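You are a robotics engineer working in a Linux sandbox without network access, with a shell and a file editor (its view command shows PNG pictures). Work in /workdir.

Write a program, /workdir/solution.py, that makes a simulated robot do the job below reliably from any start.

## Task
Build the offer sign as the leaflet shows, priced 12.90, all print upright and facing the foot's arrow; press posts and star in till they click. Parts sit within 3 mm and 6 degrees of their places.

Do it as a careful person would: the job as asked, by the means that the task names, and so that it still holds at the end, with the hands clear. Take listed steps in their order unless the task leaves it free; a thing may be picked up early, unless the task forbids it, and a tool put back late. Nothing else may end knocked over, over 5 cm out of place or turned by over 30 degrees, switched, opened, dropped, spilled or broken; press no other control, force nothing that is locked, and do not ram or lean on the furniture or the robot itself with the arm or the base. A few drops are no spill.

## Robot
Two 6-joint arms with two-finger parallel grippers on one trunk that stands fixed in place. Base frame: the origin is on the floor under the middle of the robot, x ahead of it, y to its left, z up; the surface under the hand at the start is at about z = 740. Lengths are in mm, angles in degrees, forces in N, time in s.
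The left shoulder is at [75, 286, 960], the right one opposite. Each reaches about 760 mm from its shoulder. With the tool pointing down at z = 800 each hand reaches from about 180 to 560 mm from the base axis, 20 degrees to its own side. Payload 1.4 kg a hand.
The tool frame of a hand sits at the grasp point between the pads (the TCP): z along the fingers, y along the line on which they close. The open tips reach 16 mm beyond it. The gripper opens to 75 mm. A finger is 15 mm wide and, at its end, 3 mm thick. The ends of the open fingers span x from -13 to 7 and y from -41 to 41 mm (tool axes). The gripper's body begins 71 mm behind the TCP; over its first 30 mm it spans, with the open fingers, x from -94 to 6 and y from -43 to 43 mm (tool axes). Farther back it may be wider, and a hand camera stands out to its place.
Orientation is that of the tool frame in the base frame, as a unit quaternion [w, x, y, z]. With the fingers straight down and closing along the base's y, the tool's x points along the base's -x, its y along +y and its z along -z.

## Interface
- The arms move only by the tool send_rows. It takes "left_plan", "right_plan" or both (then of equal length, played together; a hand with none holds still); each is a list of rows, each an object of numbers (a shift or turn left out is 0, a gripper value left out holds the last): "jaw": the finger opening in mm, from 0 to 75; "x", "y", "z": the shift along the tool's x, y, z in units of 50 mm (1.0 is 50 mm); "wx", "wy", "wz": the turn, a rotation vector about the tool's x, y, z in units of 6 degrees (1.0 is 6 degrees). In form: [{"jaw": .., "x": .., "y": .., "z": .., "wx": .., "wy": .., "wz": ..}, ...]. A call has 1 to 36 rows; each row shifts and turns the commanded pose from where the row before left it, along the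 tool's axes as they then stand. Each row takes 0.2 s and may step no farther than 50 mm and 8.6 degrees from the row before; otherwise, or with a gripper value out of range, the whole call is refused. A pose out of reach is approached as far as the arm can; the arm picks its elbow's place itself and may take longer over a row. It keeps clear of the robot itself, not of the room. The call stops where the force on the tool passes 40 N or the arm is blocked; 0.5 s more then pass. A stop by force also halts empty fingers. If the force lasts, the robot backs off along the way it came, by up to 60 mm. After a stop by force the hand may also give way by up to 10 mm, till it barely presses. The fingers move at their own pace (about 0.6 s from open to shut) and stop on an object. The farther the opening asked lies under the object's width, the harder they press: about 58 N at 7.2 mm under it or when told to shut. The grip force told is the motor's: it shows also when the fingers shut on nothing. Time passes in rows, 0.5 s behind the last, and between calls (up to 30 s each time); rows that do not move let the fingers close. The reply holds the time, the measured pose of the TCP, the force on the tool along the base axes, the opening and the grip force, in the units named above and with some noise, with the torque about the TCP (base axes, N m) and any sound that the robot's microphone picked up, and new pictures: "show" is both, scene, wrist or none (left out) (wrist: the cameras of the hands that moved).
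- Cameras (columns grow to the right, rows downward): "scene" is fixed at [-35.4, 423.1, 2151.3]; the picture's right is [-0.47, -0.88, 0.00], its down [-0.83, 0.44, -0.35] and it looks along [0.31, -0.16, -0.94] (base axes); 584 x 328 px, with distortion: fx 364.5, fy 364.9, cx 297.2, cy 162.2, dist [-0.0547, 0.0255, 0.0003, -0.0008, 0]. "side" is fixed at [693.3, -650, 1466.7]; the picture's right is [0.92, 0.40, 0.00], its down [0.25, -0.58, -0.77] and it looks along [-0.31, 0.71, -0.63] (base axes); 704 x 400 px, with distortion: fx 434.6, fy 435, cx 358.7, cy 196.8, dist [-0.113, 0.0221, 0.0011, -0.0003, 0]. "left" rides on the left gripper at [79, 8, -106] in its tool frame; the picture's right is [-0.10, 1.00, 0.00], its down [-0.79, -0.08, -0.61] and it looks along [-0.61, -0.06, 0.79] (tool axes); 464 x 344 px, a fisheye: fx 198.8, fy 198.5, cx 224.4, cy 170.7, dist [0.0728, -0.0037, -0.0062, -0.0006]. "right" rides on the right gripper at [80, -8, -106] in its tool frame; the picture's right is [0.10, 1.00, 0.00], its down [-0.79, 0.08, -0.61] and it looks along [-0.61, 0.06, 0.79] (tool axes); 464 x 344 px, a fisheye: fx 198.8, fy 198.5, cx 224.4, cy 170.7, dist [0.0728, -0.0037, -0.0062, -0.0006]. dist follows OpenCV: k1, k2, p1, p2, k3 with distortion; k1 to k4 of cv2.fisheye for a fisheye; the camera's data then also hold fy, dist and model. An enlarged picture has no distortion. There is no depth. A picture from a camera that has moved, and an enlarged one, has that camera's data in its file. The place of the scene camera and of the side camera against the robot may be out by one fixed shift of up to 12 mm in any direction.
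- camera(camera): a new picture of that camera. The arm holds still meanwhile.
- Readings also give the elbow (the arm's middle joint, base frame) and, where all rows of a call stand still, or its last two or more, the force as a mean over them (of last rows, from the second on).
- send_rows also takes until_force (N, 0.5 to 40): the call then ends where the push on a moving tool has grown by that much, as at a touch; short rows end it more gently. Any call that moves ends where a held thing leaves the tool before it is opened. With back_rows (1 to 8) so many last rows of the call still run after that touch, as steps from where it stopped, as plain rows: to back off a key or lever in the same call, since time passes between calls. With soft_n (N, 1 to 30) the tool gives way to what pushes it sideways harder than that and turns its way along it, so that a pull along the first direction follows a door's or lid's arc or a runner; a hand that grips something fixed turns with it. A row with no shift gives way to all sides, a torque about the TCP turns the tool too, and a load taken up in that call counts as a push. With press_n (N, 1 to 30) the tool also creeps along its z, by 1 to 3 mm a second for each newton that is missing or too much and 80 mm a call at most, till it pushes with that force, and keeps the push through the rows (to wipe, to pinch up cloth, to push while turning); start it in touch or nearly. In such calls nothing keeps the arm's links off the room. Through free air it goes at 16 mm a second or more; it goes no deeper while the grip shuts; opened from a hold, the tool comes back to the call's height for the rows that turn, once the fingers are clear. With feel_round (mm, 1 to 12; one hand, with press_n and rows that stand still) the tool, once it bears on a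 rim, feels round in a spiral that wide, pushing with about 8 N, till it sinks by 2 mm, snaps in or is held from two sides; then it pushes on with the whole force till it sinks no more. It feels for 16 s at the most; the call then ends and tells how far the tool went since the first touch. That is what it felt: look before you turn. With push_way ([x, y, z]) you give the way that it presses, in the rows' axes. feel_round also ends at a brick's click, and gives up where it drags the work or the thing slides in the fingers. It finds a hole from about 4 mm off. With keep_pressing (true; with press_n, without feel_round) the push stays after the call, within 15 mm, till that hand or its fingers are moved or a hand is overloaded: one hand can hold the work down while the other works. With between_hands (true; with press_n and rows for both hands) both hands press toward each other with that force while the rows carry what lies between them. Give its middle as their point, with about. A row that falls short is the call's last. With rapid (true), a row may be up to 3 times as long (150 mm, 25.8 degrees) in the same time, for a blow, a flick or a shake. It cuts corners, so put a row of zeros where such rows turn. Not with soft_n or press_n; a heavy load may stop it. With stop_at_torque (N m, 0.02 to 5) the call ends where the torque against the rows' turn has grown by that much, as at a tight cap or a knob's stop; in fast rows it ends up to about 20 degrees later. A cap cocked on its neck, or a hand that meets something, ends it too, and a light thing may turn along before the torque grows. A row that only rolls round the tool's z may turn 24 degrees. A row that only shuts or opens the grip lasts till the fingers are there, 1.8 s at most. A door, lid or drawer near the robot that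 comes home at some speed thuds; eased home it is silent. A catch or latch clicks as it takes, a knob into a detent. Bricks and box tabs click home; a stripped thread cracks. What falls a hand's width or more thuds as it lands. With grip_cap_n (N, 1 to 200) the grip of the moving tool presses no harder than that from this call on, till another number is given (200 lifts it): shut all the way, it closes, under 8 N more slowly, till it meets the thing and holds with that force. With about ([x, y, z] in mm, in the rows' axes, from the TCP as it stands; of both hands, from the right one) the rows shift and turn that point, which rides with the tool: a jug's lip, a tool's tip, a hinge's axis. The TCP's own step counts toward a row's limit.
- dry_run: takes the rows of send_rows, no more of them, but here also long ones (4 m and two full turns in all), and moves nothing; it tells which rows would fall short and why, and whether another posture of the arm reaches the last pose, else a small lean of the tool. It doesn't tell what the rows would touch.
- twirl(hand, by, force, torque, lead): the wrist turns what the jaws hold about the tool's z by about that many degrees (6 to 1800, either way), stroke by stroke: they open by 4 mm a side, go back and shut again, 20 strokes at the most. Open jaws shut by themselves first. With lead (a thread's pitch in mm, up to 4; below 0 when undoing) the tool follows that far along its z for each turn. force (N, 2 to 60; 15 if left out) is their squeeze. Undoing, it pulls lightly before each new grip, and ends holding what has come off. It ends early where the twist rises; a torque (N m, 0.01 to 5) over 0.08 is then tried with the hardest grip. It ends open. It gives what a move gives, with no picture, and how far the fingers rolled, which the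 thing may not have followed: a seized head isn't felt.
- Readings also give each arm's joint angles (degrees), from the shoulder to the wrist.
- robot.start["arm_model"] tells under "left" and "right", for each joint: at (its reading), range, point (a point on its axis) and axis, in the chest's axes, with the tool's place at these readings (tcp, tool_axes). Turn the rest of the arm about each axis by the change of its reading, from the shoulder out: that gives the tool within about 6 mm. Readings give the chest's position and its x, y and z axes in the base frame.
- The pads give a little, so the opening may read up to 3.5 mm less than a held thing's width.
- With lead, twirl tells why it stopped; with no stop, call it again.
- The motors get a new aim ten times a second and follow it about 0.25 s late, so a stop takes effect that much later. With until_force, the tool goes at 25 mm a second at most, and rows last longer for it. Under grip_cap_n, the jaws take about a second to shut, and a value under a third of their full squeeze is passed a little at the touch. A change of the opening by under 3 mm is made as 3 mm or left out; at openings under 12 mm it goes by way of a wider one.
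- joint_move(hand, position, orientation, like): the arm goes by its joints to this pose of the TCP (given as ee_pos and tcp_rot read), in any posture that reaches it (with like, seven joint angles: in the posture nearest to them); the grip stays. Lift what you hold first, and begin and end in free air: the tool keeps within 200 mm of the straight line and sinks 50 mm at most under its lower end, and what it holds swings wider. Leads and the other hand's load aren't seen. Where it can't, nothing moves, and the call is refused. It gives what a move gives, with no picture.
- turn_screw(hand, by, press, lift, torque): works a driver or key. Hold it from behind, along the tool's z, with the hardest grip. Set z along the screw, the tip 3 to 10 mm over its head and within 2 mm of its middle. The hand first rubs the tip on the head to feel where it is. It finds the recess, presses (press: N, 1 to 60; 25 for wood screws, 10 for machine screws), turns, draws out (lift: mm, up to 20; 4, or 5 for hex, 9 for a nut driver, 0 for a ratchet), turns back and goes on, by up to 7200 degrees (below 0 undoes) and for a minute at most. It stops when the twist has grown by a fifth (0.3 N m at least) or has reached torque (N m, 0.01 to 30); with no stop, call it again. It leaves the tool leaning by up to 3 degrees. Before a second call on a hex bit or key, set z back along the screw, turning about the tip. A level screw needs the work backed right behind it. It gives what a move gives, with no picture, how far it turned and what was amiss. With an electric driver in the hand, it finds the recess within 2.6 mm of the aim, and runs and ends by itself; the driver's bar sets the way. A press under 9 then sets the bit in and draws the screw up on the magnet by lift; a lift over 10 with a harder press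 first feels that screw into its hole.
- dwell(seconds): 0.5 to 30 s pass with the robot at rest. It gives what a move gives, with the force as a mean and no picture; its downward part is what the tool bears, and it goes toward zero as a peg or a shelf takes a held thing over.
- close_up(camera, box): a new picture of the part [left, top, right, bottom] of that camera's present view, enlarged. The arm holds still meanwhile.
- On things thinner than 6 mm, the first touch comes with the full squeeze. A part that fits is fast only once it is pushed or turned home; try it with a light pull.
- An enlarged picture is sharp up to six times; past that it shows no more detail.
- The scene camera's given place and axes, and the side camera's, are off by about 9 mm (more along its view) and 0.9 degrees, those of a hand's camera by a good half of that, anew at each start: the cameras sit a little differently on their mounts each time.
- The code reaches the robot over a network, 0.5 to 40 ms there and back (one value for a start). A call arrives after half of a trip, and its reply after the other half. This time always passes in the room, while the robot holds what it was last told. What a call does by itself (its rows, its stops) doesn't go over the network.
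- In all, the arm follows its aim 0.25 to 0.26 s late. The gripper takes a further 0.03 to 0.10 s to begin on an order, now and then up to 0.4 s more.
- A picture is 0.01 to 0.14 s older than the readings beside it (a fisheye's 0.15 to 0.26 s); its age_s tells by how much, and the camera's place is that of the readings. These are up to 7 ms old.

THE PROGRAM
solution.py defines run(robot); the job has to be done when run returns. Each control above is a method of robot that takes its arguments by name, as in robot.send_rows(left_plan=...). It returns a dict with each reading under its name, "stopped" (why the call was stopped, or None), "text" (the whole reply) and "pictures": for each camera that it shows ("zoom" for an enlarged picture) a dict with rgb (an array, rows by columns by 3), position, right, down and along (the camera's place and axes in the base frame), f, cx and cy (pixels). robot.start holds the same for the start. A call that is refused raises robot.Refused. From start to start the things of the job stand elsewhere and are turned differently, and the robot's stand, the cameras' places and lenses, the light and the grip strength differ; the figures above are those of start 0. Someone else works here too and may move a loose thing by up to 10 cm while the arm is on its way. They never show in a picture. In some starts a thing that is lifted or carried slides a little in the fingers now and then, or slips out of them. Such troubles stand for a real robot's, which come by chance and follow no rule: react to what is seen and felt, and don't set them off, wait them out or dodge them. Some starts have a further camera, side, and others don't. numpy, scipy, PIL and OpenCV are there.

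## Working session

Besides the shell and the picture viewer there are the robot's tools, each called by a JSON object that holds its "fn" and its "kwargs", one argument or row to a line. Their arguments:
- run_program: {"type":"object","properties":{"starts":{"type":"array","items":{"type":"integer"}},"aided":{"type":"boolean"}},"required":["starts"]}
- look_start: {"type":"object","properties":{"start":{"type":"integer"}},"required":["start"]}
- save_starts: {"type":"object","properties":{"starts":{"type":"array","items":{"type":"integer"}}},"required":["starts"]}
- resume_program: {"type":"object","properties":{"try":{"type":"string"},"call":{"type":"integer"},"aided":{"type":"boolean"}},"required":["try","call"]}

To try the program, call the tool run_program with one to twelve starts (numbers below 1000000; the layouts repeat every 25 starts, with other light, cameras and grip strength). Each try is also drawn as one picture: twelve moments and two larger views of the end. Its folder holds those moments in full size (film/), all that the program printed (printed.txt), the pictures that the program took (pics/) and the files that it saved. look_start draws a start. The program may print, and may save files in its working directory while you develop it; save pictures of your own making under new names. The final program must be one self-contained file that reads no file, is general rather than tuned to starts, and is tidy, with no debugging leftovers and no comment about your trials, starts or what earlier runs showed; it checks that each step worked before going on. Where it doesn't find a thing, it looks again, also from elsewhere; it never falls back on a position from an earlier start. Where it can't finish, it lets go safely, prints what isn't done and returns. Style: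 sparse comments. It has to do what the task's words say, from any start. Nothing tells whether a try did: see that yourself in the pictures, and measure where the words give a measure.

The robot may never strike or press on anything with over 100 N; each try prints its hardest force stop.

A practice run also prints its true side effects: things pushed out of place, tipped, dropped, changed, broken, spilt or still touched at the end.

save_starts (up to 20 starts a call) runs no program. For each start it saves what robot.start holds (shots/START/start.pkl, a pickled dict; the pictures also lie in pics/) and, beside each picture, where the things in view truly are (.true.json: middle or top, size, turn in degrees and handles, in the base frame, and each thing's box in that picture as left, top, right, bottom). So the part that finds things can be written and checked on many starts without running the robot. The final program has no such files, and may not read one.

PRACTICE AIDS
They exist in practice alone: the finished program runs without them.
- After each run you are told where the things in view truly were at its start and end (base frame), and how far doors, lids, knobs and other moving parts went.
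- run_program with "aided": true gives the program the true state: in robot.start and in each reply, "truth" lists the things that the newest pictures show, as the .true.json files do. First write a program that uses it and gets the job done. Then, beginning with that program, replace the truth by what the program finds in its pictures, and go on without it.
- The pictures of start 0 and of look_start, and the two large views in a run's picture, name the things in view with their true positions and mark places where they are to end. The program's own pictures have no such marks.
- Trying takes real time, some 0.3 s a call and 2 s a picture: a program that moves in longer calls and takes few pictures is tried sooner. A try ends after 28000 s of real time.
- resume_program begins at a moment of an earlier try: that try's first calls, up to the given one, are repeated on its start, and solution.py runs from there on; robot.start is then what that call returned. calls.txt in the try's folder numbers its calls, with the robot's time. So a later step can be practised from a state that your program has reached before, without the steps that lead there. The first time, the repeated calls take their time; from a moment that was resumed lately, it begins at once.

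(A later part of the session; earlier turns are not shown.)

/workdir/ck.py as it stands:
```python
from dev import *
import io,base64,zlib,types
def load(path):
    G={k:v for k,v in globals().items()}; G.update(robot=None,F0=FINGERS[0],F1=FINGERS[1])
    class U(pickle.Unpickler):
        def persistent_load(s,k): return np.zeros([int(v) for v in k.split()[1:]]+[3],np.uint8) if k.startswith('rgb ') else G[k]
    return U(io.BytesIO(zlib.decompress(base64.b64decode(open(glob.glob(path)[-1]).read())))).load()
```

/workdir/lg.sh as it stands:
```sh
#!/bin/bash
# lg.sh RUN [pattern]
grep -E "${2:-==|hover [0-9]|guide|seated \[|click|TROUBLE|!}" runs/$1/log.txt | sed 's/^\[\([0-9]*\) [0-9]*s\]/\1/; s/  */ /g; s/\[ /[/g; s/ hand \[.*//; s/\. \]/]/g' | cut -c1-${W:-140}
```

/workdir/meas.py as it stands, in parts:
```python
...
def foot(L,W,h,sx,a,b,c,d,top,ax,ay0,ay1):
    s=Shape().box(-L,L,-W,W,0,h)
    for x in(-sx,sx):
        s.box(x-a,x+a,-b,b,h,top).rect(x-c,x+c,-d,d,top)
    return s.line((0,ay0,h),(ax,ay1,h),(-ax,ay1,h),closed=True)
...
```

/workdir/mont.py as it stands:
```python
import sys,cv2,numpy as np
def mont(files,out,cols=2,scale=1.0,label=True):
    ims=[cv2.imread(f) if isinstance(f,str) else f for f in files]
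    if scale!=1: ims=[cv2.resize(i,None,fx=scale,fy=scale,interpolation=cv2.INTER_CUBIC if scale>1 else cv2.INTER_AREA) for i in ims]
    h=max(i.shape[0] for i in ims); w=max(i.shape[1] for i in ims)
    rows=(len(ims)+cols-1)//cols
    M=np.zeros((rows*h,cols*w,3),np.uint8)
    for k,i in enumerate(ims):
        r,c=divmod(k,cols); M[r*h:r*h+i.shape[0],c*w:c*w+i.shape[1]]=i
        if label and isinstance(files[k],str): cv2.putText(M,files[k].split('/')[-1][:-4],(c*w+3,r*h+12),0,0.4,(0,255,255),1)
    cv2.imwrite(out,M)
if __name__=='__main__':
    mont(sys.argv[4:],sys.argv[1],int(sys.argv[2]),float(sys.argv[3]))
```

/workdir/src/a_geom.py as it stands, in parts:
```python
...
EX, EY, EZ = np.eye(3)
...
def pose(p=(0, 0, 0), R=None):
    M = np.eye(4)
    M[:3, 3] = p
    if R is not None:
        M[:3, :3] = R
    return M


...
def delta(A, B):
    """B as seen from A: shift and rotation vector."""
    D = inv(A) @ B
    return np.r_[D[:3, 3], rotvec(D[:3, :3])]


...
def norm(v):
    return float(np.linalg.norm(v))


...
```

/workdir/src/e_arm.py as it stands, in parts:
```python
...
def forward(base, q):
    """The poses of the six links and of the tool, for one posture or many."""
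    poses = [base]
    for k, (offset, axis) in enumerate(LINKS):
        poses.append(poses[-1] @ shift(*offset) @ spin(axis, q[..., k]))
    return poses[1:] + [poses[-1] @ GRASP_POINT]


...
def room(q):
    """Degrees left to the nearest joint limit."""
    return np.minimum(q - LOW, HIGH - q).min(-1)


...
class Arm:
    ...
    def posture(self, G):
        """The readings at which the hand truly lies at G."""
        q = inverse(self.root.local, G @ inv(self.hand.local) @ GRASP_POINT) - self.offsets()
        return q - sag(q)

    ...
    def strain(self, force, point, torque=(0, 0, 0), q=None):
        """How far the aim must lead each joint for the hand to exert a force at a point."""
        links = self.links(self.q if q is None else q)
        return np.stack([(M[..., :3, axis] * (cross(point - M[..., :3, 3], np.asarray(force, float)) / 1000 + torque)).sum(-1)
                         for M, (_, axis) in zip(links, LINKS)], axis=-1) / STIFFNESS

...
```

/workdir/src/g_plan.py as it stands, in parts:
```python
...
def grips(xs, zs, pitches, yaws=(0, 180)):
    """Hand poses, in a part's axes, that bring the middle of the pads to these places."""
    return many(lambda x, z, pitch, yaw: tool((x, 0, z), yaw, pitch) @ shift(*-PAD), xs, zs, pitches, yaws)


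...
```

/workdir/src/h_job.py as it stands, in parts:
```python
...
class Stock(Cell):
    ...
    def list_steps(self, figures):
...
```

{"fn": "run_program", "kwargs": {
  "starts": [1,3,4,5,6,7,8,9],
  "aided": true
}}

```text
start 1: the program ran to its end; ended at 230 s after 145 calls; force stops 0; side effects: none; picture: runs/030_start1/film.png
truly, at the start (base frame, mm): sign foot middle [463.0, 50.0, 757.0], turned 78.0 degrees; name slat middle [522.0, 376.0, 769.0], turned -77.0 degrees; header slat middle [575.0, 389.0, 769.0], turned -77.0 degrees; price cassette middle [359.0, 323.0, 778.0], turned -77.0 degrees; figure nine tile middle [477.0, -215.0, 780.0], turned -87.0 degrees; figure one tile middle [484.0, -355.0, 780.0], turned -87.0 degrees; figure zero tile middle [541.0, -212.0, 780.0], turned -87.0 degrees; figure two tile middle [544.0, -281.0, 780.0], turned -87.0 degrees; top rail middle [314.0, 8.0, 749.0], turned -104.0 degrees; sign post middle [703.0, -273.0, 846.0], turned -127.0 degrees; sign post middle [751.0, -208.0, 846.0], turned -127.0 degrees; sale star middle [468.0, 363.0, 788.0], turned -77.0 degrees; figure five tile middle [481.0, -285.0, 780.0], turned -87.0 degrees; tile block middle [513.0, -283.0, 751.0], turned -87.0 degrees; figure seven tile middle [548.0, -351.0, 780.0], turned -87.0 degrees; slat block middle [522.0, 376.0, 750.0], turned -77.0 degrees
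truly, at the end (base frame, mm): sign foot middle [312.0, 78.0, 757.0], turned 91.0 degrees; name slat middle [522.0, 376.0, 769.0], turned -77.0 degrees; header slat middle [575.0, 389.0, 769.0], turned -77.0 degrees; price cassette middle [359.0, 323.0, 778.0], turned -77.0 degrees; figure nine tile middle [477.0, -215.0, 780.0], turned -87.0 degrees; figure one tile middle [484.0, -355.0, 780.0], turned -87.0 degrees; figure zero tile middle [541.0, -212.0, 780.0], turned -87.0 degrees; figure two tile middle [544.0, -281.0, 780.0], turned -87.0 degrees; top rail middle [374.0, -257.0, 749.0], turned -80.0 degrees; sign post middle [703.0, -273.0, 846.0], turned -127.0 degrees; sign post middle [751.0, -208.0, 846.0], turned -127.0 degrees; sale star middle [468.0, 363.0, 788.0], turned -77.0 degrees; end cap middle [349.0, -682.0, 751.0], turned -178.0 degrees
[87 166s] TROUBLE no hand can bring the post to its seat
[100 184s] TROUBLE no hand can bring the post to its seat
[115 199s] TROUBLE no hand can bring the post to its seat
[130 214s] TROUBLE no hand can bring the post to its seat
[145 229s] TROUBLE no hand can bring the post to its seat
[145 229s] GAVE UP no hand can bring the post to its seat

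start 3: the program ran to its end; ended at 436 s after 238 calls; force stops 0; side effects: sign post1 is still touched; picture: runs/030_start3/film.png
truly, at the start (base frame, mm): sign foot middle [529.0, 158.0, 757.0], turned -24.0 degrees; name slat middle [547.0, 434.0, 769.0], turned -70.0 degrees; header slat middle [598.0, 452.0, 769.0], turned -70.0 degrees; price cassette middle [378.0, 407.0, 778.0], turned -76.0 degrees; figure nine tile middle [400.0, -184.0, 780.0], turned -79.0 degrees; figure one tile middle [427.0, -322.0, 780.0], turned -79.0 degrees; figure zero tile middle [463.0, -172.0, 780.0], turned -79.0 degrees; figure two tile middle [476.0, -241.0, 780.0], turned -79.0 degrees; top rail middle [637.0, -144.0, 749.0], turned -106.0 degrees; sign post middle [737.0, -314.0, 846.0], turned -99.0 degrees; sign post middle [749.0, -235.0, 846.0], turned -99.0 degrees; sale star middle [495.0, 415.0, 788.0], turned -70.0 degrees; figure five tile middle [413.0, -253.0, 780.0], turned -79.0 degrees; tile block middle [445.0, -247.0, 751.0], turned -79.0 degrees; figure seven tile middle [490.0, -309.0, 780.0], turned -79.0 degrees
truly, at the end (base frame, mm): sign foot middle [464.0, 65.0, 757.0], turned 92.0 degrees; name slat middle [547.0, 434.0, 769.0], turned -70.0 degrees; header slat middle [598.0, 452.0, 769.0], turned -70.0 degrees; price cassette middle [378.0, 407.0, 778.0], turned -76.0 degrees; figure nine tile middle [400.0, -184.0, 780.0], turned -79.0 degrees; figure one tile middle [427.0, -322.0, 780.0], turned -79.0 degrees; figure zero tile middle [463.0, -172.0, 780.0], turned -79.0 degrees; figure two tile middle [476.0, -241.0, 780.0], turned -79.0 degrees; top rail middle [637.0, -144.0, 749.0], turned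 -106.0 degrees; sign post middle [737.0, -314.0, 846.0], turned -99.0 degrees; sign post middle [467.0, -42.0, 851.0], turned -88.0 degrees; sale star middle [495.0, 415.0, 788.0], turned -70.0 degrees; figure five tile middle [413.0, -253.0, 780.0], turned -79.0 degrees; tile block middle [445.0, -247.0, 751.0], turned -79.0 degrees; figure seven tile middle [490.0, -309.0, 780.0], turned -79.0 degrees; post block middle [743.0, -275.0, 757.0], turned -99.0 degrees
[92 184s] TROUBLE the foot is not where it was
[126 244s] TROUBLE the right arm was stopped: stopped in row 4 (right hand): the arm was blocked; the commanded pose is now the measured one
[169 311s] TROUBLE the right arm was stopped: stopped in row 4 (right hand): the arm was blocked; the commanded pose is now the measured one
[202 372s] TROUBLE the right arm was stopped: stopped in row 4 (right hand): the arm was blocked; the commanded pose is now the measured one
[238 436s] TROUBLE the right arm was stopped: stopped in row 4 (right hand): the arm was blocked; the commanded pose is now the measured one
[238 436s] GAVE UP the right arm was stopped: stopped in row 4 (right hand): the arm was blocked; the commanded pose is now the measured one

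start 4: the program ran to its end; ended at 568 s after 334 calls; force stops 0; side effects: sign post1 is still touched; picture: runs/030_start4/film.png
truly, at the start (base frame, mm): sign foot middle [549.0, 43.0, 757.0], turned 147.0 degrees; name slat middle [468.0, 427.0, 769.0], turned -79.0 degrees; header slat middle [522.0, 437.0, 769.0], turned -79.0 degrees; price cassette middle [287.0, 373.0, 778.0], turned -87.0 degrees; figure nine tile middle [423.0, -150.0, 780.0], turned -88.0 degrees; figure one tile middle [428.0, -290.0, 780.0], turned -88.0 degrees; figure zero tile middle [487.0, -147.0, 780.0], turned -88.0 degrees; figure two tile middle [490.0, -217.0, 780.0], turned -88.0 degrees; top rail middle [293.0, -24.0, 749.0], turned 81.0 degrees; sign post middle [662.0, -312.0, 846.0], turned -57.0 degrees; sign post middle [618.0, -244.0, 846.0], turned -57.0 degrees; sale star middle [414.0, 416.0, 788.0], turned -79.0 degrees; end cap middle [349.0, -632.0, 751.0], turned -178.0 degrees; end cap middle [409.0, -632.0, 751.0], turned -178.0 degrees; figure seven tile middle [492.0, -287.0, 780.0], turned -88.0 degrees; figure five tile middle [426.0, -220.0, 780.0], turned -88.0 degrees
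truly, at the end (base frame, mm): sign foot middle [370.0, 75.0, 757.0], turned -103.0 degrees; name slat middle [468.0, 427.0, 769.0], turned -79.0 degrees; header slat middle [522.0, 437.0, 769.0], turned -79.0 degrees; price cassette middle [287.0, 373.0, 778.0], turned -87.0 degrees; figure nine tile middle [423.0, -150.0, 780.0], turned -88.0 degrees; figure one tile middle [428.0, -290.0, 780.0], turned -88.0 degrees; figure zero tile middle [487.0, -147.0, 780.0], turned -88.0 degrees; figure two tile middle [490.0, -217.0, 780.0], turned -88.0 degrees; top rail middle [343.0, -277.0, 749.0], turned 100.0 degrees; sign post middle [662.0, -312.0, 846.0], turned -57.0 degrees; sign post middle [393.0, 177.0, 852.0], turned 78.0 degrees; sale star middle [414.0, 416.0, 788.0], turned -79.0 degrees; slat block middle [468.0, 427.0, 750.0], turned -79.0 degrees; figure five tile middle [426.0, -220.0, 780.0], turned -88.0 degrees; tile block middle [458.0, -219.0, 751.0], turned -88.0 degrees; leaflet middle [736.0, 438.0, 873.0], turned -79.0 degrees
[90 174s] TROUBLE the foot is not where it was
[167 305s] TROUBLE the right arm was stopped: stopped in row 4 (right hand): the arm was blocked; the commanded pose is now the measured one
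[202 366s] TROUBLE the right arm was stopped: stopped in row 4 (right hand): the arm was blocked; the commanded pose is now the measured one
[239 428s] TROUBLE the right arm was stopped: stopped in row 4 (right hand): the arm was blocked; the commanded pose is now the measured one
[296 506s] TROUBLE the right arm was stopped: stopped in row 4 (right hand): the arm was blocked; the commanded pose is now the measured one
[334 568s] TROUBLE the right arm was stopped: stopped in row 4 (right hand): the arm was blocked; the commanded pose is now the measured one
[334 568s] GAVE UP the right arm was stopped: stopped in row 4 (right hand): the arm was blocked; the commanded pose is now the measured one

start 5: the program ran to its end; ended at 258 s after 135 calls; force stops 0; side effects: sign post1 is still touched; picture: runs/030_start5/film.png
truly, at the start (base frame, mm): sign foot middle [340.0, 16.0, 757.0], turned 43.0 degrees; name slat middle [480.0, 297.0, 769.0], turned -100.0 degrees; header slat middle [535.0, 288.0, 769.0], turned -100.0 degrees; price cassette middle [239.0, 313.0, 778.0], turned -96.0 degrees; figure nine tile middle [307.0, -181.0, 780.0], turned -105.0 degrees; figure one tile middle [270.0, -317.0, 780.0], turned -105.0 degrees; figure zero tile middle [369.0, -198.0, 780.0], turned -105.0 degrees; figure two tile middle [350.0, -266.0, 780.0], turned -105.0 degrees; top rail middle [555.0, -90.0, 749.0], turned 100.0 degrees; sign post middle [695.0, -253.0, 846.0], turned -64.0 degrees; sign post middle [659.0, -181.0, 846.0], turned -64.0 degrees; sale star middle [426.0, 306.0, 788.0], turned -100.0 degrees; figure five tile middle [288.0, -249.0, 780.0], turned -105.0 degrees; tile block middle [319.0, -257.0, 751.0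], turned -105.0 degrees; figure seven tile middle [332.0, -333.0, 780.0], turned -105.0 degrees; slat block middle [480.0, 297.0, 750.0], turned -100.0 degrees
truly, at the end (base frame, mm): sign foot middle [309.0, 57.0, 757.0], turned -66.0 degrees; name slat middle [480.0, 297.0, 769.0], turned -100.0 degrees; header slat middle [535.0, 288.0, 769.0], turned -100.0 degrees; price cassette middle [239.0, 313.0, 778.0], turned -96.0 degrees; figure nine tile middle [307.0, -181.0, 780.0], turned -105.0 degrees; figure one tile middle [270.0, -317.0, 780.0], turned -105.0 degrees; figure zero tile middle [369.0, -198.0, 780.0], turned -105.0 degrees; figure two tile middle [350.0, -266.0, 780.0], turned -105.0 degrees; top rail middle [571.0, -314.0, 749.0], turned 100.0 degrees; sign post middle [695.0, -253.0, 846.0], turned -64.0 degrees; sign post middle [259.0, 161.0, 895.0], turned -68.0 degrees; sale star middle [426.0, 306.0, 788.0], turned -100.0 degrees; slat block middle [480.0, 297.0, 750.0], turned -100.0 degrees
[48 102s] TROUBLE the foot is not where it was
[125 246s] TROUBLE the right arm was stopped: out of reach
[135 258s] GAVE UP the left arm was stopped: out of reach

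start 6: the program ran to its end; ended at 561 s after 323 calls; force stops 0; side effects: sign post1 is still touched; picture: runs/030_start6/film.png
truly, at the start (base frame, mm): sign foot middle [546.0, -121.0, 757.0], turned 163.0 degrees; name slat middle [554.0, 270.0, 769.0], turned -94.0 degrees; header slat middle [609.0, 267.0, 769.0], turned -94.0 degrees; price cassette middle [436.0, 280.0, 778.0], turned -95.0 degrees; figure nine tile middle [425.0, -261.0, 780.0], turned -92.0 degrees; figure one tile middle [419.0, -401.0, 780.0], turned -92.0 degrees; figure zero tile middle [488.0, -264.0, 780.0], turned -92.0 degrees; figure two tile middle [485.0, -334.0, 780.0], turned -92.0 degrees; top rail middle [526.0, 63.0, 749.0], turned 8.0 degrees; sign post middle [643.0, -470.0, 846.0], turned -129.0 degrees; sign post middle [693.0, -408.0, 846.0], turned -129.0 degrees; sale star middle [499.0, 274.0, 788.0], turned -94.0 degrees; figure five tile middle [422.0, -331.0, 780.0], turned -92.0 degrees; figure seven tile middle [482.0, -404.0, 780.0], turned -92.0 degrees; slat block middle [554.0, 270.0, 750.0], turned -94.0 degrees; tile block middle [454.0, -332.0, 751.0], turned -92.0 degrees
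truly, at the end (base frame, mm): sign foot middle [427.0, 1.0, 757.0], turned 94.0 degrees; name slat middle [554.0, 270.0, 769.0], turned -94.0 degrees; header slat middle [609.0, 267.0, 769.0], turned -94.0 degrees; price cassette middle [436.0, 280.0, 778.0], turned -95.0 degrees; figure nine tile middle [425.0, -261.0, 780.0], turned -92.0 degrees; figure one tile middle [419.0, -401.0, 780.0], turned -92.0 degrees; figure zero tile middle [488.0, -264.0, 780.0], turned -92.0 degrees; figure two tile middle [485.0, -334.0, 780.0], turned -92.0 degrees; top rail middle [559.0, 464.0, 749.0], turned 0.0 degrees; sign post middle [643.0, -470.0, 846.0], turned -129.0 degrees; sign post middle [434.0, -106.0, 852.0], turned -85.0 degrees; sale star middle [499.0, 274.0, 788.0], turned -94.0 degrees; figure five tile middle [422.0, -331.0, 780.0], turned -92.0 degrees; tile block middle [454.0, -332.0, 751.0], turned -92.0 degrees; slat block middle [554.0, 270.0, 750.0], turned -94.0 degrees; figure seven tile middle [482.0, -404.0, 780.0], turned -92.0 degrees
[70 132s] TROUBLE the foot is not where it was
[93 171s] TROUBLE the foot is not where it was
[174 299s] TROUBLE the right arm was stopped: stopped in row 4 (right hand): the arm was blocked; the commanded pose is now the measured one
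[208 362s] TROUBLE the right arm was stopped: stopped in row 4 (right hand): the arm was blocked; the commanded pose is now the measured one
[244 427s] TROUBLE the right arm was stopped: stopped in row 4 (right hand): the arm was blocked; the commanded pose is now the measured one
[286 495s] TROUBLE the right arm was stopped: stopped in row 4 (right hand): the arm was blocked; the commanded pose is now the measured one
[323 561s] TROUBLE the right arm was stopped: stopped in row 4 (right hand): the arm was blocked; the commanded pose is now the measured one
[323 561s] GAVE UP the right arm was stopped: stopped in row 4 (right hand): the arm was blocked; the commanded pose is now the measured one

start 7: the program ran to its end; ended at 497 s after 305 calls; force stops 0; side effects: sign post1 is still touched; picture: runs/030_start7/film.png
truly, at the start (base frame, mm): sign foot middle [535.0, 142.0, 757.0], turned 51.0 degrees; name slat middle [539.0, 424.0, 769.0], turned -107.0 degrees; header slat middle [592.0, 408.0, 769.0], turned -107.0 degrees; price cassette middle [385.0, 451.0, 778.0], turned -85.0 degrees; figure nine tile middle [384.0, -116.0, 780.0], turned -93.0 degrees; figure one tile middle [376.0, -256.0, 780.0], turned -93.0 degrees; figure zero tile middle [448.0, -120.0, 780.0], turned -93.0 degrees; figure two tile middle [444.0, -190.0, 780.0], turned -93.0 degrees; top rail middle [340.0, 186.0, 749.0], turned -96.0 degrees; sign post middle [596.0, -130.0, 846.0], turned -71.0 degrees; sign post middle [569.0, -54.0, 846.0], turned -71.0 degrees; sale star middle [487.0, 440.0, 788.0], turned -107.0 degrees; end cap middle [349.0, -582.0, 751.0], turned -178.0 degrees; figure seven tile middle [440.0, -260.0, 780.0], turned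 -93.0 degrees; end cap middle [409.0, -582.0, 751.0], turned -178.0 degrees; figure five tile middle [380.0, -186.0, 780.0], turned -93.0 degrees
truly, at the end (base frame, mm): sign foot middle [388.0, 77.0, 757.0], turned 125.0 degrees; name slat middle [539.0, 424.0, 769.0], turned -107.0 degrees; header slat middle [592.0, 408.0, 769.0], turned -107.0 degrees; price cassette middle [385.0, 451.0, 778.0], turned -85.0 degrees; figure nine tile middle [384.0, -116.0, 780.0], turned -93.0 degrees; figure one tile middle [376.0, -256.0, 780.0], turned -93.0 degrees; figure zero tile middle [448.0, -120.0, 780.0], turned -93.0 degrees; figure two tile middle [444.0, -190.0, 780.0], turned -93.0 degrees; top rail middle [333.0, 379.0, 749.0], turned 101.0 degrees; sign post middle [596.0, -130.0, 846.0], turned -71.0 degrees; sign post middle [448.0, -10.0, 852.0], turned -55.0 degrees; sale star middle [487.0, 440.0, 788.0], turned -107.0 degrees; figure five tile middle [380.0, -186.0, 780.0], turned -93.0 degrees; tile block middle [412.0, -188.0, 751.0], turned -93.0 degrees; figure seven tile middle [440.0, -260.0, 780.0], turned -93.0 degrees; post block middle [583.0, -92.0, 757.0], turned -71.0 degrees
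[139 234s] TROUBLE the left arm was stopped: stopped in row 4 (left hand): the arm was blocked; the commanded pose is now the measured one
[175 296s] TROUBLE the left arm was stopped: stopped in row 4 (left hand): the arm was blocked; the commanded pose is now the measured one
[228 369s] TROUBLE the left arm was stopped: stopped in row 4 (left hand): the arm was blocked; the commanded pose is now the measured one
[269 435s] TROUBLE the left arm was stopped: stopped in row 4 (left hand): the arm was blocked; the commanded pose is now the measured one
[305 497s] TROUBLE the left arm was stopped: stopped in row 4 (left hand): the arm was blocked; the commanded pose is now the measured one
[305 497s] GAVE UP the left arm was stopped: stopped in row 4 (left hand): the arm was blocked; the commanded pose is now the measured one

start 8: the program ran to its end; ended at 965 s after 602 calls; force stops 0; side effects: none; picture: runs/030_start8/film.png
truly, at the start (base frame, mm): sign foot middle [487.0, -2.0, 757.0], turned 169.0 degrees; name slat middle [461.0, 335.0, 769.0], turned -84.0 degrees; header slat middle [515.0, 341.0, 769.0], turned -84.0 degrees; price cassette middle [346.0, 300.0, 778.0], turned -89.0 degrees; figure nine tile middle [342.0, -193.0, 780.0], turned -101.0 degrees; figure one tile middle [315.0, -331.0, 780.0], turned -101.0 degrees; figure zero tile middle [405.0, -205.0, 780.0], turned -101.0 degrees; figure two tile middle [391.0, -274.0, 780.0], turned -101.0 degrees; top rail middle [281.0, 301.0, 749.0], turned 95.0 degrees; sign post middle [568.0, -335.0, 846.0], turned -90.0 degrees; sign post middle [568.0, -255.0, 846.0], turned -90.0 degrees; sale star middle [406.0, 329.0, 788.0], turned -84.0 degrees; figure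 five tile middle [329.0, -262.0, 780.0], turned -101.0 degrees; tile block middle [360.0, -268.0, 751.0], turned -101.0 degrees; figure seven tile middle [378.0, -343.0, 780.0], turned -101.0 degrees; post block middle [568.0, -295.0, 757.0], turned -90.0 degrees
truly, at the end (base frame, mm): sign foot middle [324.0, 49.0, 757.0], turned -92.0 degrees; name slat middle [324.0, 49.0, 795.0], turned -92.0 degrees; header slat middle [324.0, 49.0, 913.0], turned -92.0 degrees; price cassette middle [323.0, 49.0, 854.0], turned -92.0 degrees; figure nine tile middle [323.0, 25.0, 856.0], turned -92.0 degrees; figure one tile middle [325.0, 116.0, 856.0], turned -92.0 degrees; figure zero tile middle [321.0, -17.0, 856.0], turned -92.0 degrees; figure two tile middle [324.0, 74.0, 856.0], turned -92.0 degrees; top rail middle [323.0, 48.0, 945.0], turned 88.0 degrees; sign post middle [320.0, -57.0, 851.0], turned -92.0 degrees; sign post middle [327.0, 155.0, 851.0], turned -92.0 degrees; sale star middle [323.0, 48.0, 983.0], turned -91.0 degrees; figure five tile middle [329.0, -262.0, 780.0], turned -101.0 degrees; tile block middle [360.0, -268.0, 751.0], turned -101.0 degrees; post block middle [568.0, -295.0, 757.0], turned -90.0 degrees; figure seven tile middle [378.0, -343.0, 780.0], turned -101.0 degrees
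[90 173s] TROUBLE the foot is not where it was
[602 965s] DONE

start 9: the program ran to its end; ended at 992 s after 882 calls; force stops 0; side effects: sign post0 is still touched; picture: runs/030_start9/film.png
truly, at the start (base frame, mm): sign foot middle [540.0, 65.0, 757.0], turned 58.0 degrees; name slat middle [478.0, 427.0, 769.0], turned -65.0 degrees; header slat middle [528.0, 450.0, 769.0], turned -65.0 degrees; price cassette middle [304.0, 296.0, 778.0], turned -84.0 degrees; figure nine tile middle [400.0, -184.0, 780.0], turned -62.0 degrees; figure one tile middle [465.0, -308.0, 780.0], turned -62.0 degrees; figure zero tile middle [457.0, -154.0, 780.0], turned -62.0 degrees; figure two tile middle [490.0, -216.0, 780.0], turned -62.0 degrees; top rail middle [385.0, 120.0, 749.0], turned -91.0 degrees; sign post middle [748.0, -204.0, 846.0], turned -58.0 degrees; sign post middle [705.0, -137.0, 846.0], turned -58.0 degrees; sale star middle [428.0, 404.0, 788.0], turned -65.0 degrees; figure five tile middle [433.0, -246.0, 780.0], turned -62.0 degrees; tile block middle [461.0, -231.0, 751.0], turned -62.0 degrees; figure seven tile middle [522.0, -278.0, 780.0], turned -62.0 degrees; slat block middle [478.0, 427.0, 750.0], turned -65.0 degrees
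truly, at the end (base frame, mm): sign foot middle [360.0, 25.0, 757.0], turned 66.0 degrees; name slat middle [478.0, 427.0, 769.0], turned -65.0 degrees; header slat middle [528.0, 450.0, 769.0], turned -65.0 degrees; price cassette middle [304.0, 296.0, 778.0], turned -84.0 degrees; figure nine tile middle [400.0, -184.0, 780.0], turned -62.0 degrees; figure one tile middle [465.0, -308.0, 780.0], turned -62.0 degrees; figure zero tile middle [457.0, -154.0, 780.0], turned -62.0 degrees; figure two tile middle [490.0, -216.0, 780.0], turned -62.0 degrees; top rail middle [387.0, 321.0, 749.0], turned -61.0 degrees; sign post middle [405.0, 105.0, 866.0], turned -114.0 degrees; sign post middle [317.0, -72.0, 851.0], turned -114.0 degrees; sale star middle [428.0, 404.0, 788.0], turned -65.0 degrees; slat block middle [478.0, 427.0, 750.0], turned -65.0 degrees; leaflet middle [784.0, 310.0, 873.0], turned -86.0 degrees; tile block middle [461.0, -231.0, 751.0], turned -62.0 degrees; figure five tile middle [433.0, -246.0, 780.0], turned -62.0 degrees
[284 388s] TROUBLE the post does not go in
[433 538s] TROUBLE the post does not go in
[582 688s] TROUBLE the post does not go in
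[732 841s] TROUBLE the post does not go in
[882 992s] TROUBLE the post does not go in
[882 992s] GAVE UP the post does not go in
```

```bash
cd /workdir && for s in 3 4 6 8 5 1; do echo "-- $s"; W=170 ./lg.sh 030_start$s "foot goal|drag|stock \[|fit#.* foot d|\] foot \[|==|TROUBLE|near.*foot [0-3]" | head -9; done
```

```text
-- 3
45 foot goal [370. 50. 90.]
58 drag [390.4 59.7 83.4] [370. 50. 90.] tilt 1.1 z 739.2 [2.5 -1.8 -1]
62 drag [381.1 55.9 86.4] [370. 50. 90.] tilt 1.1 z 739.3 [8.8 -6.9 1.1]
66 drag [375.9 53.7 87.7] [370. 50. 90.] tilt 0.8 z 739.6 [-1.2 0.2 -1]
72 fit#20 foot d3.9 foot 83/72
72 foot [379. 50.7 87.4] [380.0, 63.0, 757.0]
72 == post right m24 x0 z95 yaw90 p60 r0 s0 [-1. -1.]
92 TROUBLE the foot is not where it was
103 stock [('foot', False, array([79.2, 7.8, 5.3]))]
-- 4
45 foot goal [370. 75. 260.]
80 drag [375.7 82. -103.8] [370. 75. -100.] tilt 1.3 z 740.3 [-0.2 -0.1 -0.9]
84 drag [375.4 77.1 -102.3] [370. 75. -100.] tilt 0.7 z 739.7 [-2.2 2.7 -0.2]
90 fit#24 foot d1.0 leaf 76/76 foot 4/4
90 TROUBLE the foot is not where it was
104 stock [('foot', False, array([21.2, -10.1, -20.7]))]
104 foot goal [370. 75. 260.]
118 drag [360.8 72. -103.8] [370. 75. -100.] tilt 1.0 z 739.5 [-3.1 1. -0.2]
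122 drag [367.1 73.2 -102.6] [370. 75. -100.] tilt 0.7 z 739.7 [-1.2 -0.2 0]
-- 6
45 foot goal [420. 0. 90.]
70 TROUBLE the foot is not where it was
87 foot goal [420. 0. 90.]
93 TROUBLE the foot is not where it was
109 foot goal [420. 0. 90.]
124 drag [421.4 -0.4 93.6] [420. 0. 90.] tilt 1.7 z 738.7 [-2. 0.6 0.6]
130 fit#34 foot d2.1 foot 54/52
130 foot [424.9 -4. 94.8] [428.0, 1.0, 757.0]
130 == post right m24 x0 z95 yaw90 p60 r0 s0 [-1. -1.]
-- 8
45 foot goal [320. 50. 270.]
76 drag [347.2 50.3 -101.6] [320. 50. -90.] tilt 3.5 z 740.0 [-1.6 0.5 -1.3]
80 drag [339. 49.1 -97.2] [320. 50. -90.] tilt 2.5 z 740.0 [1.4 -1.9 -0.2]
84 drag [334.1 49.1 -94.3] [320. 50. -90.] tilt 2.4 z 740.2 [1. -1.9 2.6]
90 fit#24 foot d3.8 foot 11/11 slatb 77/76
90 TROUBLE the foot is not where it was
104 stock [('foot', False, array([13.5, -3.8, -13.8]))]
104 foot goal [320. 50. 270.]
119 drag [315.3 45.9 -91.8] [320. 50. -90.] tilt 1.3 z 742.5 [0.5 -0.7 0.3]
-- 5
45 foot goal [295. 50. 290.]
48 fit#18 near d1.3 foot 1/1 slatb 79/79
48 TROUBLE the foot is not where it was
62 stock [('foot', False, array([85. , 9.9, 1.4]))]
62 foot goal [295. 50. 290.]
98 drag [294. 63. -62.9] [295. 50. -70.] tilt 2.4 z 735.1 [-2.7 2.9 -0.4]
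102 drag [295.3 55.8 -66.6] [295. 50. -70.] tilt 0.9 z 738.0 [-0.5 0.1 0.2]
108 fit#31 foot d1.2 foot 71/70
108 foot [296.1 55.3 -66.4] [309.0, 57.0, 757.0]
-- 1
45 foot goal [320. 75. 90.]
81 drag [317.9 75. 91] [320. 75. 90.] tilt 0.7 z 740.6 [1.3 -1.6 -0.6]
87 fit#24 foot d1.2 foot 74/73 tileb 65/65 postb 77/77 post 38/38
87 foot [319.2 75.4 90.8] [312.0, 78.0, 757.0]
87 TROUBLE no hand can bring the post to its seat
100 TROUBLE no hand can bring the post to its seat
115 TROUBLE no hand can bring the post to its seat
130 TROUBLE no hand can bring the post to its seat
145 TROUBLE no hand can bring the post to its seat
```

```bash
cd /workdir && for s in 3 4 6 7; do echo "-- $s"; W=110 ./lg.sh 030_start$s "==|guide -22|TROUBLE the [lr]" | head -3; done; echo; W=200 ./lg.sh 030_start6 "fit#|TROUBLE" | sed -n '/^6[0-9] /,/^93 T/p' | grep -v stock; W=250 ./lg.sh 030_start5 "==|!|TROUBLE|GAVE" | tail -6; ./lg.sh 030_start9 | sed -n '8,26p'
```

```text
-- 3
72 == post right m24 x0 z95 yaw90 p60 r0 s0 [-1. -1.]
123 guide -22 0 0 0 0 0 3 [0.9 0. 18.6] [0.4 0.3 0.3]
126 TROUBLE the right arm was stopped: stopped in row 4 (right hand): the arm was blocked; the commanded pose 
-- 4
128 == post right m24 x0 z95 yaw-0 p60 r0 s0 [1. 1.]
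164 guide -22 0 0 0 0 0 3 [0.4 -1.3 20] [-0.1 -0.4 0.1]
167 TROUBLE the right arm was stopped: stopped in row 4 (right hand): the arm was blocked; the commanded pose 
-- 6
130 == post right m24 x0 z95 yaw90 p60 r0 s0 [-1. -1.]
171 guide -22 0 0 0 0 0 3 [-0.3 -0.7 19.5] [0.2 0.2 -0.1]
174 TROUBLE the right arm was stopped: stopped in row 4 (right hand): the arm was blocked; the commanded pose 
-- 7
95 == post left m24 x0 z95 yaw-0 p60 r0 s0 [1. -1.]
136 guide -22 0 0 0 0 0 3 [1.3 0.1 19.4] [0.1 -0.2 -0.1]
139 TROUBLE the left arm was stopped: stopped in row 4 (left hand): the arm was blocked; the commanded pose is

65 fit#21 rail d3.2 slatb 82/82 names 61/61 top 66/66
68 fit#22 near d3.2 leaf 37/37 foot 70/69 tileb 77/77 tile 38/38 postb 59/59
70 fit#23 close d2.6 foot 23/18
70 TROUBLE the foot is not where it was
91 fit#27 near d2.1 leaf 41/41 foot 71/71 tileb 74/74 tile 34/34
93 fit#28 close d4.2 foot 21/13
93 TROUBLE the foot is not where it was
48 TROUBLE the foot is not where it was
108 == post right m22 x0 z172 yaw90 p45 r0 s0 [-1. -1.]
125 ! send_rows None ['right hand out of reach, approached as far as the arm can: row 27 (row 27: the arm would meet the other arm; short by 6.0 mm and 0.0 degrees)']
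125 TROUBLE the right arm was stopped: out of reach
135 ! send_rows None ['left hand out of reach, approached as far as the arm can: row 5 (row 5: the arm would meet the other arm; short by 5.0 mm and 0.0 degrees)']
135 GAVE UP the left arm was stopped: out of reach
125 ! send_rows None ['heard: snap']
125 click at 20
131 seated [0. 0. 0. -0.1 0. 0]
131 == post right m24 x0 z70 yaw90 p60 r0 s0 [1. -1.]
163 hover 6 miss 14.6 seen [-0.3 2.8 1.2] at [-9. -10.9 -21.3]
172 hover 6 miss 13.5 seen [0.1 0.4 1.3] at [-9.3 -10.9 -21.3]
181 hover 6 miss 13.6 seen [-0.1 0.4 -0.2] at [-9.3 -12.1 -21.5]
182 guide -3 1 1 0 0 0 1.5 [-10.3 -11.8 -22.1] [11.2 7.5 0.4]
196 hover 6 miss 11.9 seen [1. -0.3 2.2] at [-6.8 -9.4 -20.2]
205 hover 6 miss 14.3 seen [-0.1 -0.3 -0.2] at [0.2 -24.4 -0.2]
214 hover 6 miss 16.0 seen [1.2 -2.2 1.7] at [-2.3 -20.1 -17.5]
215 guide -3 1 1 0 0 0 1.5 [-4.9 -21.8 -5.6] [11.5 6.6 -0.8]
229 hover 6 miss 16.3 seen [1.6 -2.9 2.4] at [-1.1 -23. -6.5]
238 hover 6 miss 17.6 seen [0. -0.3 1.3] at [-4. -19.3 -19.9]
247 hover 6 miss 17.6 seen [0.6 -0.5 1] at [-1. -20.7 -15.6]
248 guide -3 1 1 0 0 0 1.5 [-3. -21.1 -7.3] [11.7 6.7 -0.8]
262 hover 6 miss 17.0 seen [1.1 -1.4 1.5] at [-2.4 -21.5 -13.6]
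271 hover 6 miss 18.4 seen [-0.2 0.3 0.5] at [-1.5 -20. -19]
280 hover 6 miss 12.5 seen [-0.4 1.4 0.9] at [-6.4 -10.7 -21.1]
```

```bash
cd /workdir && ls runs/030_start9/film runs/030_start5/film | tr '\n' ' '; python3 mont.py v/m.png 3 0.75 $(ls runs/030_start9/film/* | sed -n '4p') $(ls runs/030_start5/film/* | sed -n '12p') runs/030_start6/o_023*
```

```text
runs/030_start5/film: 00_0s.png 01_22s.png 02_33s.png 03_51s.png 04_67s.png 05_87s.png 06_102s.png 07_129s.png 08_159s.png 09_197s.png 10_220s.png 11_258s.png  runs/030_start9/film: 00_0s.png 01_39s.png 02_75s.png 03_114s.png 04_162s.png 05_235s.png 06_359s.png 07_492s.png 08_643s.png 09_757s.png 10_886s.png 11_992s.png 
```

View /workdir/v/m.png

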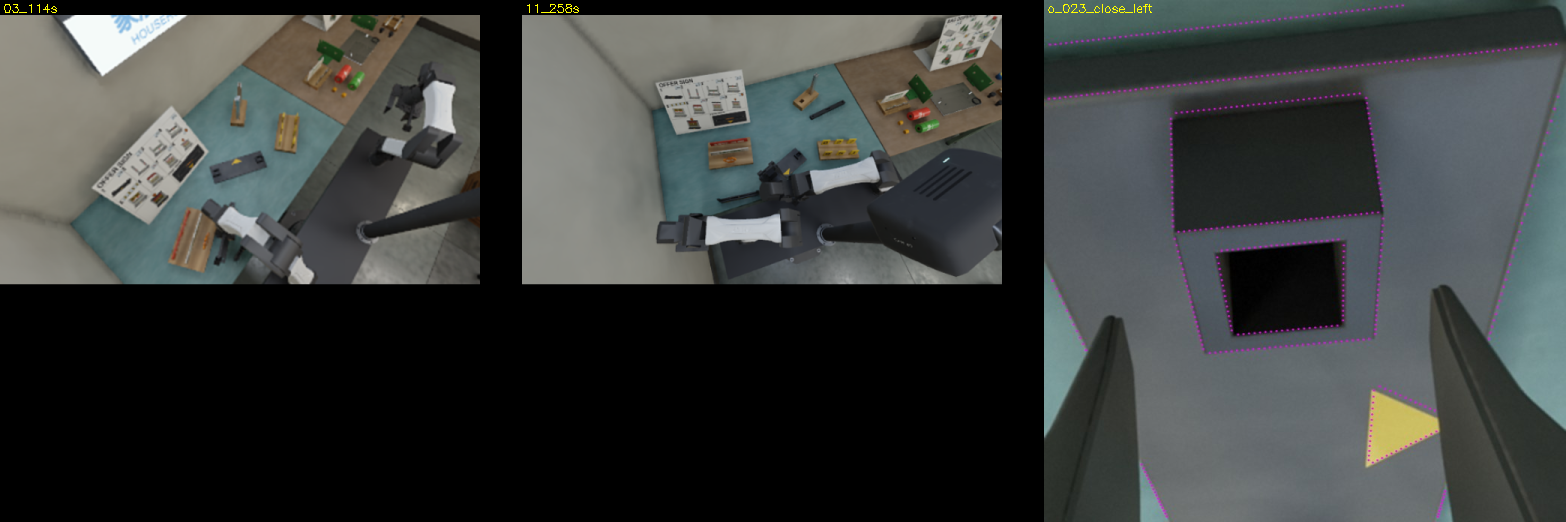

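```bash
cd /workdir && cat > t8.py <<'E'
from ck import *
def case(f,k,side,z,yaw,p,Fs):
    j,e,n=load(f); j.list_steps(e['figs']); arm=j.left if side=='l' else j.right; st=j.steps[k]
    for seat in st.seats:
        G=j.foot.pose@seat@grips([0],[z],[p],[yaw])[0]; q=arm.posture(G)
        if room(q)<0: continue
        for F in Fs:
            s=arm.strain(-F*EZ,(j.foot.pose@seat)[:3,3],q=q); d=delta(forward(arm.base,q)[-1],forward(arm.base,q+s)[-1])
            print(f[5:16],p,F,s.round(),'%.0f mm %.0f deg'%(norm(d[:3]),norm(d[3:])))
case('runs/030_start4/ck*step0*',0,'r',95,0,60,(13,17))
case('runs/030_start6/ck*step0*',0,'r',95,90,60,(13,17))
case('runs/030_start7/ck*step0*',0,'l',95,0,60,(13,17))
case('runs/025_start2/ck*step0*',0,'r',145,90,45,(17,26,30))
case('runs/025_start0/ck*step0*',0,'r',145,180,30,(20,))
E
python3 t8.py; grep -h "stock \[\|click at" runs/030_start*/log.txt | cut -c1-100; grep -h "==" runs/030_start[89]/log.txt | head -4
```

```text
030_start4/ 60 13 [ 0.  5.  4. 13.  2.  0.] 128 mm 22 deg
030_start4/ 60 17 [ 0.  7.  5. 17.  3.  0.] 166 mm 29 deg
030_start6/ 60 13 [ 0.  4.  3. 13. -3. -0.] 100 mm 20 deg
030_start6/ 60 17 [ 0.  5.  4. 17. -4. -0.] 130 mm 26 deg
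030_start7/ 60 13 [ 0.  4.  3. 14. -2.  0.] 117 mm 21 deg
030_start7/ 60 17 [ 0.  6.  4. 18. -2.  0.] 152 mm 28 deg
025_start2/ 45 17 [ 0.  4.  4.  9. -6. -0.] 86 mm 18 deg
025_start2/ 45 26 [  0.   7.   6.  13. -10.  -0.] 129 mm 28 deg
025_start2/ 45 30 [  0.   8.   7.  15. -11.  -0.] 147 mm 32 deg
025_start0/ 30 20 [ 0.  7.  5.  9. -2. -0.] 117 mm 21 deg
[103 204s] stock [('foot', False, array([79.2,  7.8,  5.3]))]
[104 194s] stock [('foot', False, array([ 21.2, -10.1, -20.7]))]
[62 121s] stock [('foot', False, array([85. ,  9.9,  1.4]))]
[104 194s] stock [('foot', False, array([ 13.5,  -3.8, -13.8]))]
[166 289s] click at 20
[205 358s] click at 20
[596 959s] click at 20
[125 219s] click at 20
[296 409s] stock [('post block', False, array([-33.9,  87.4,  -3.8]))]
[125 228s] == post right m24 x0 z145 yaw90 p30 r0 s0 [ 1. -1.]
[172 295s] == post right m24 x0 z145 yaw90 p30 r0 s0 [-1. -1.]
[211 364s] == name slat left m16 x-40 z32 yaw-0 p0 r0 s36 [-1.  0.]
[251 429s] == price cassette left m21 x-30 z14 yaw-0 p10 r0 s18 [-1.  0.]
```

```bash
cd /workdir && ls && wc src/*.py
```

```text
an1.py
an2.py
an3.py
an4.py
an5.py
ck.py
dev.py
ed.py
ex
lay.py
lg.sh
meas.py
meas2.py
meas3.py
mk.py
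mock.py
mont.py
pics
plot.py
runs
shots
solution.py
src
start0
t.py
t2.py
t3.py
t4.py
t5.py
t6.py
t7.py
t8.py
v
  115   389  2632 src/a_geom.py
  169  1072  7511 src/b_shapes.py
  265  1708 13394 src/c_fit.py
  102   710  5929 src/d_find.py
   61   222  3656 src/dbg.py
  244  1612 12501 src/e_arm.py
   38   130  2152 src/exp0.py
  240  1446 11834 src/f_cell.py
  258  1831 13749 src/g_plan.py
  132   779  7148 src/h_job.py
  312  1830 16579 src/i_build.py
   42   118  2145 src/kin0.py
 1978 11847 99230 total
```

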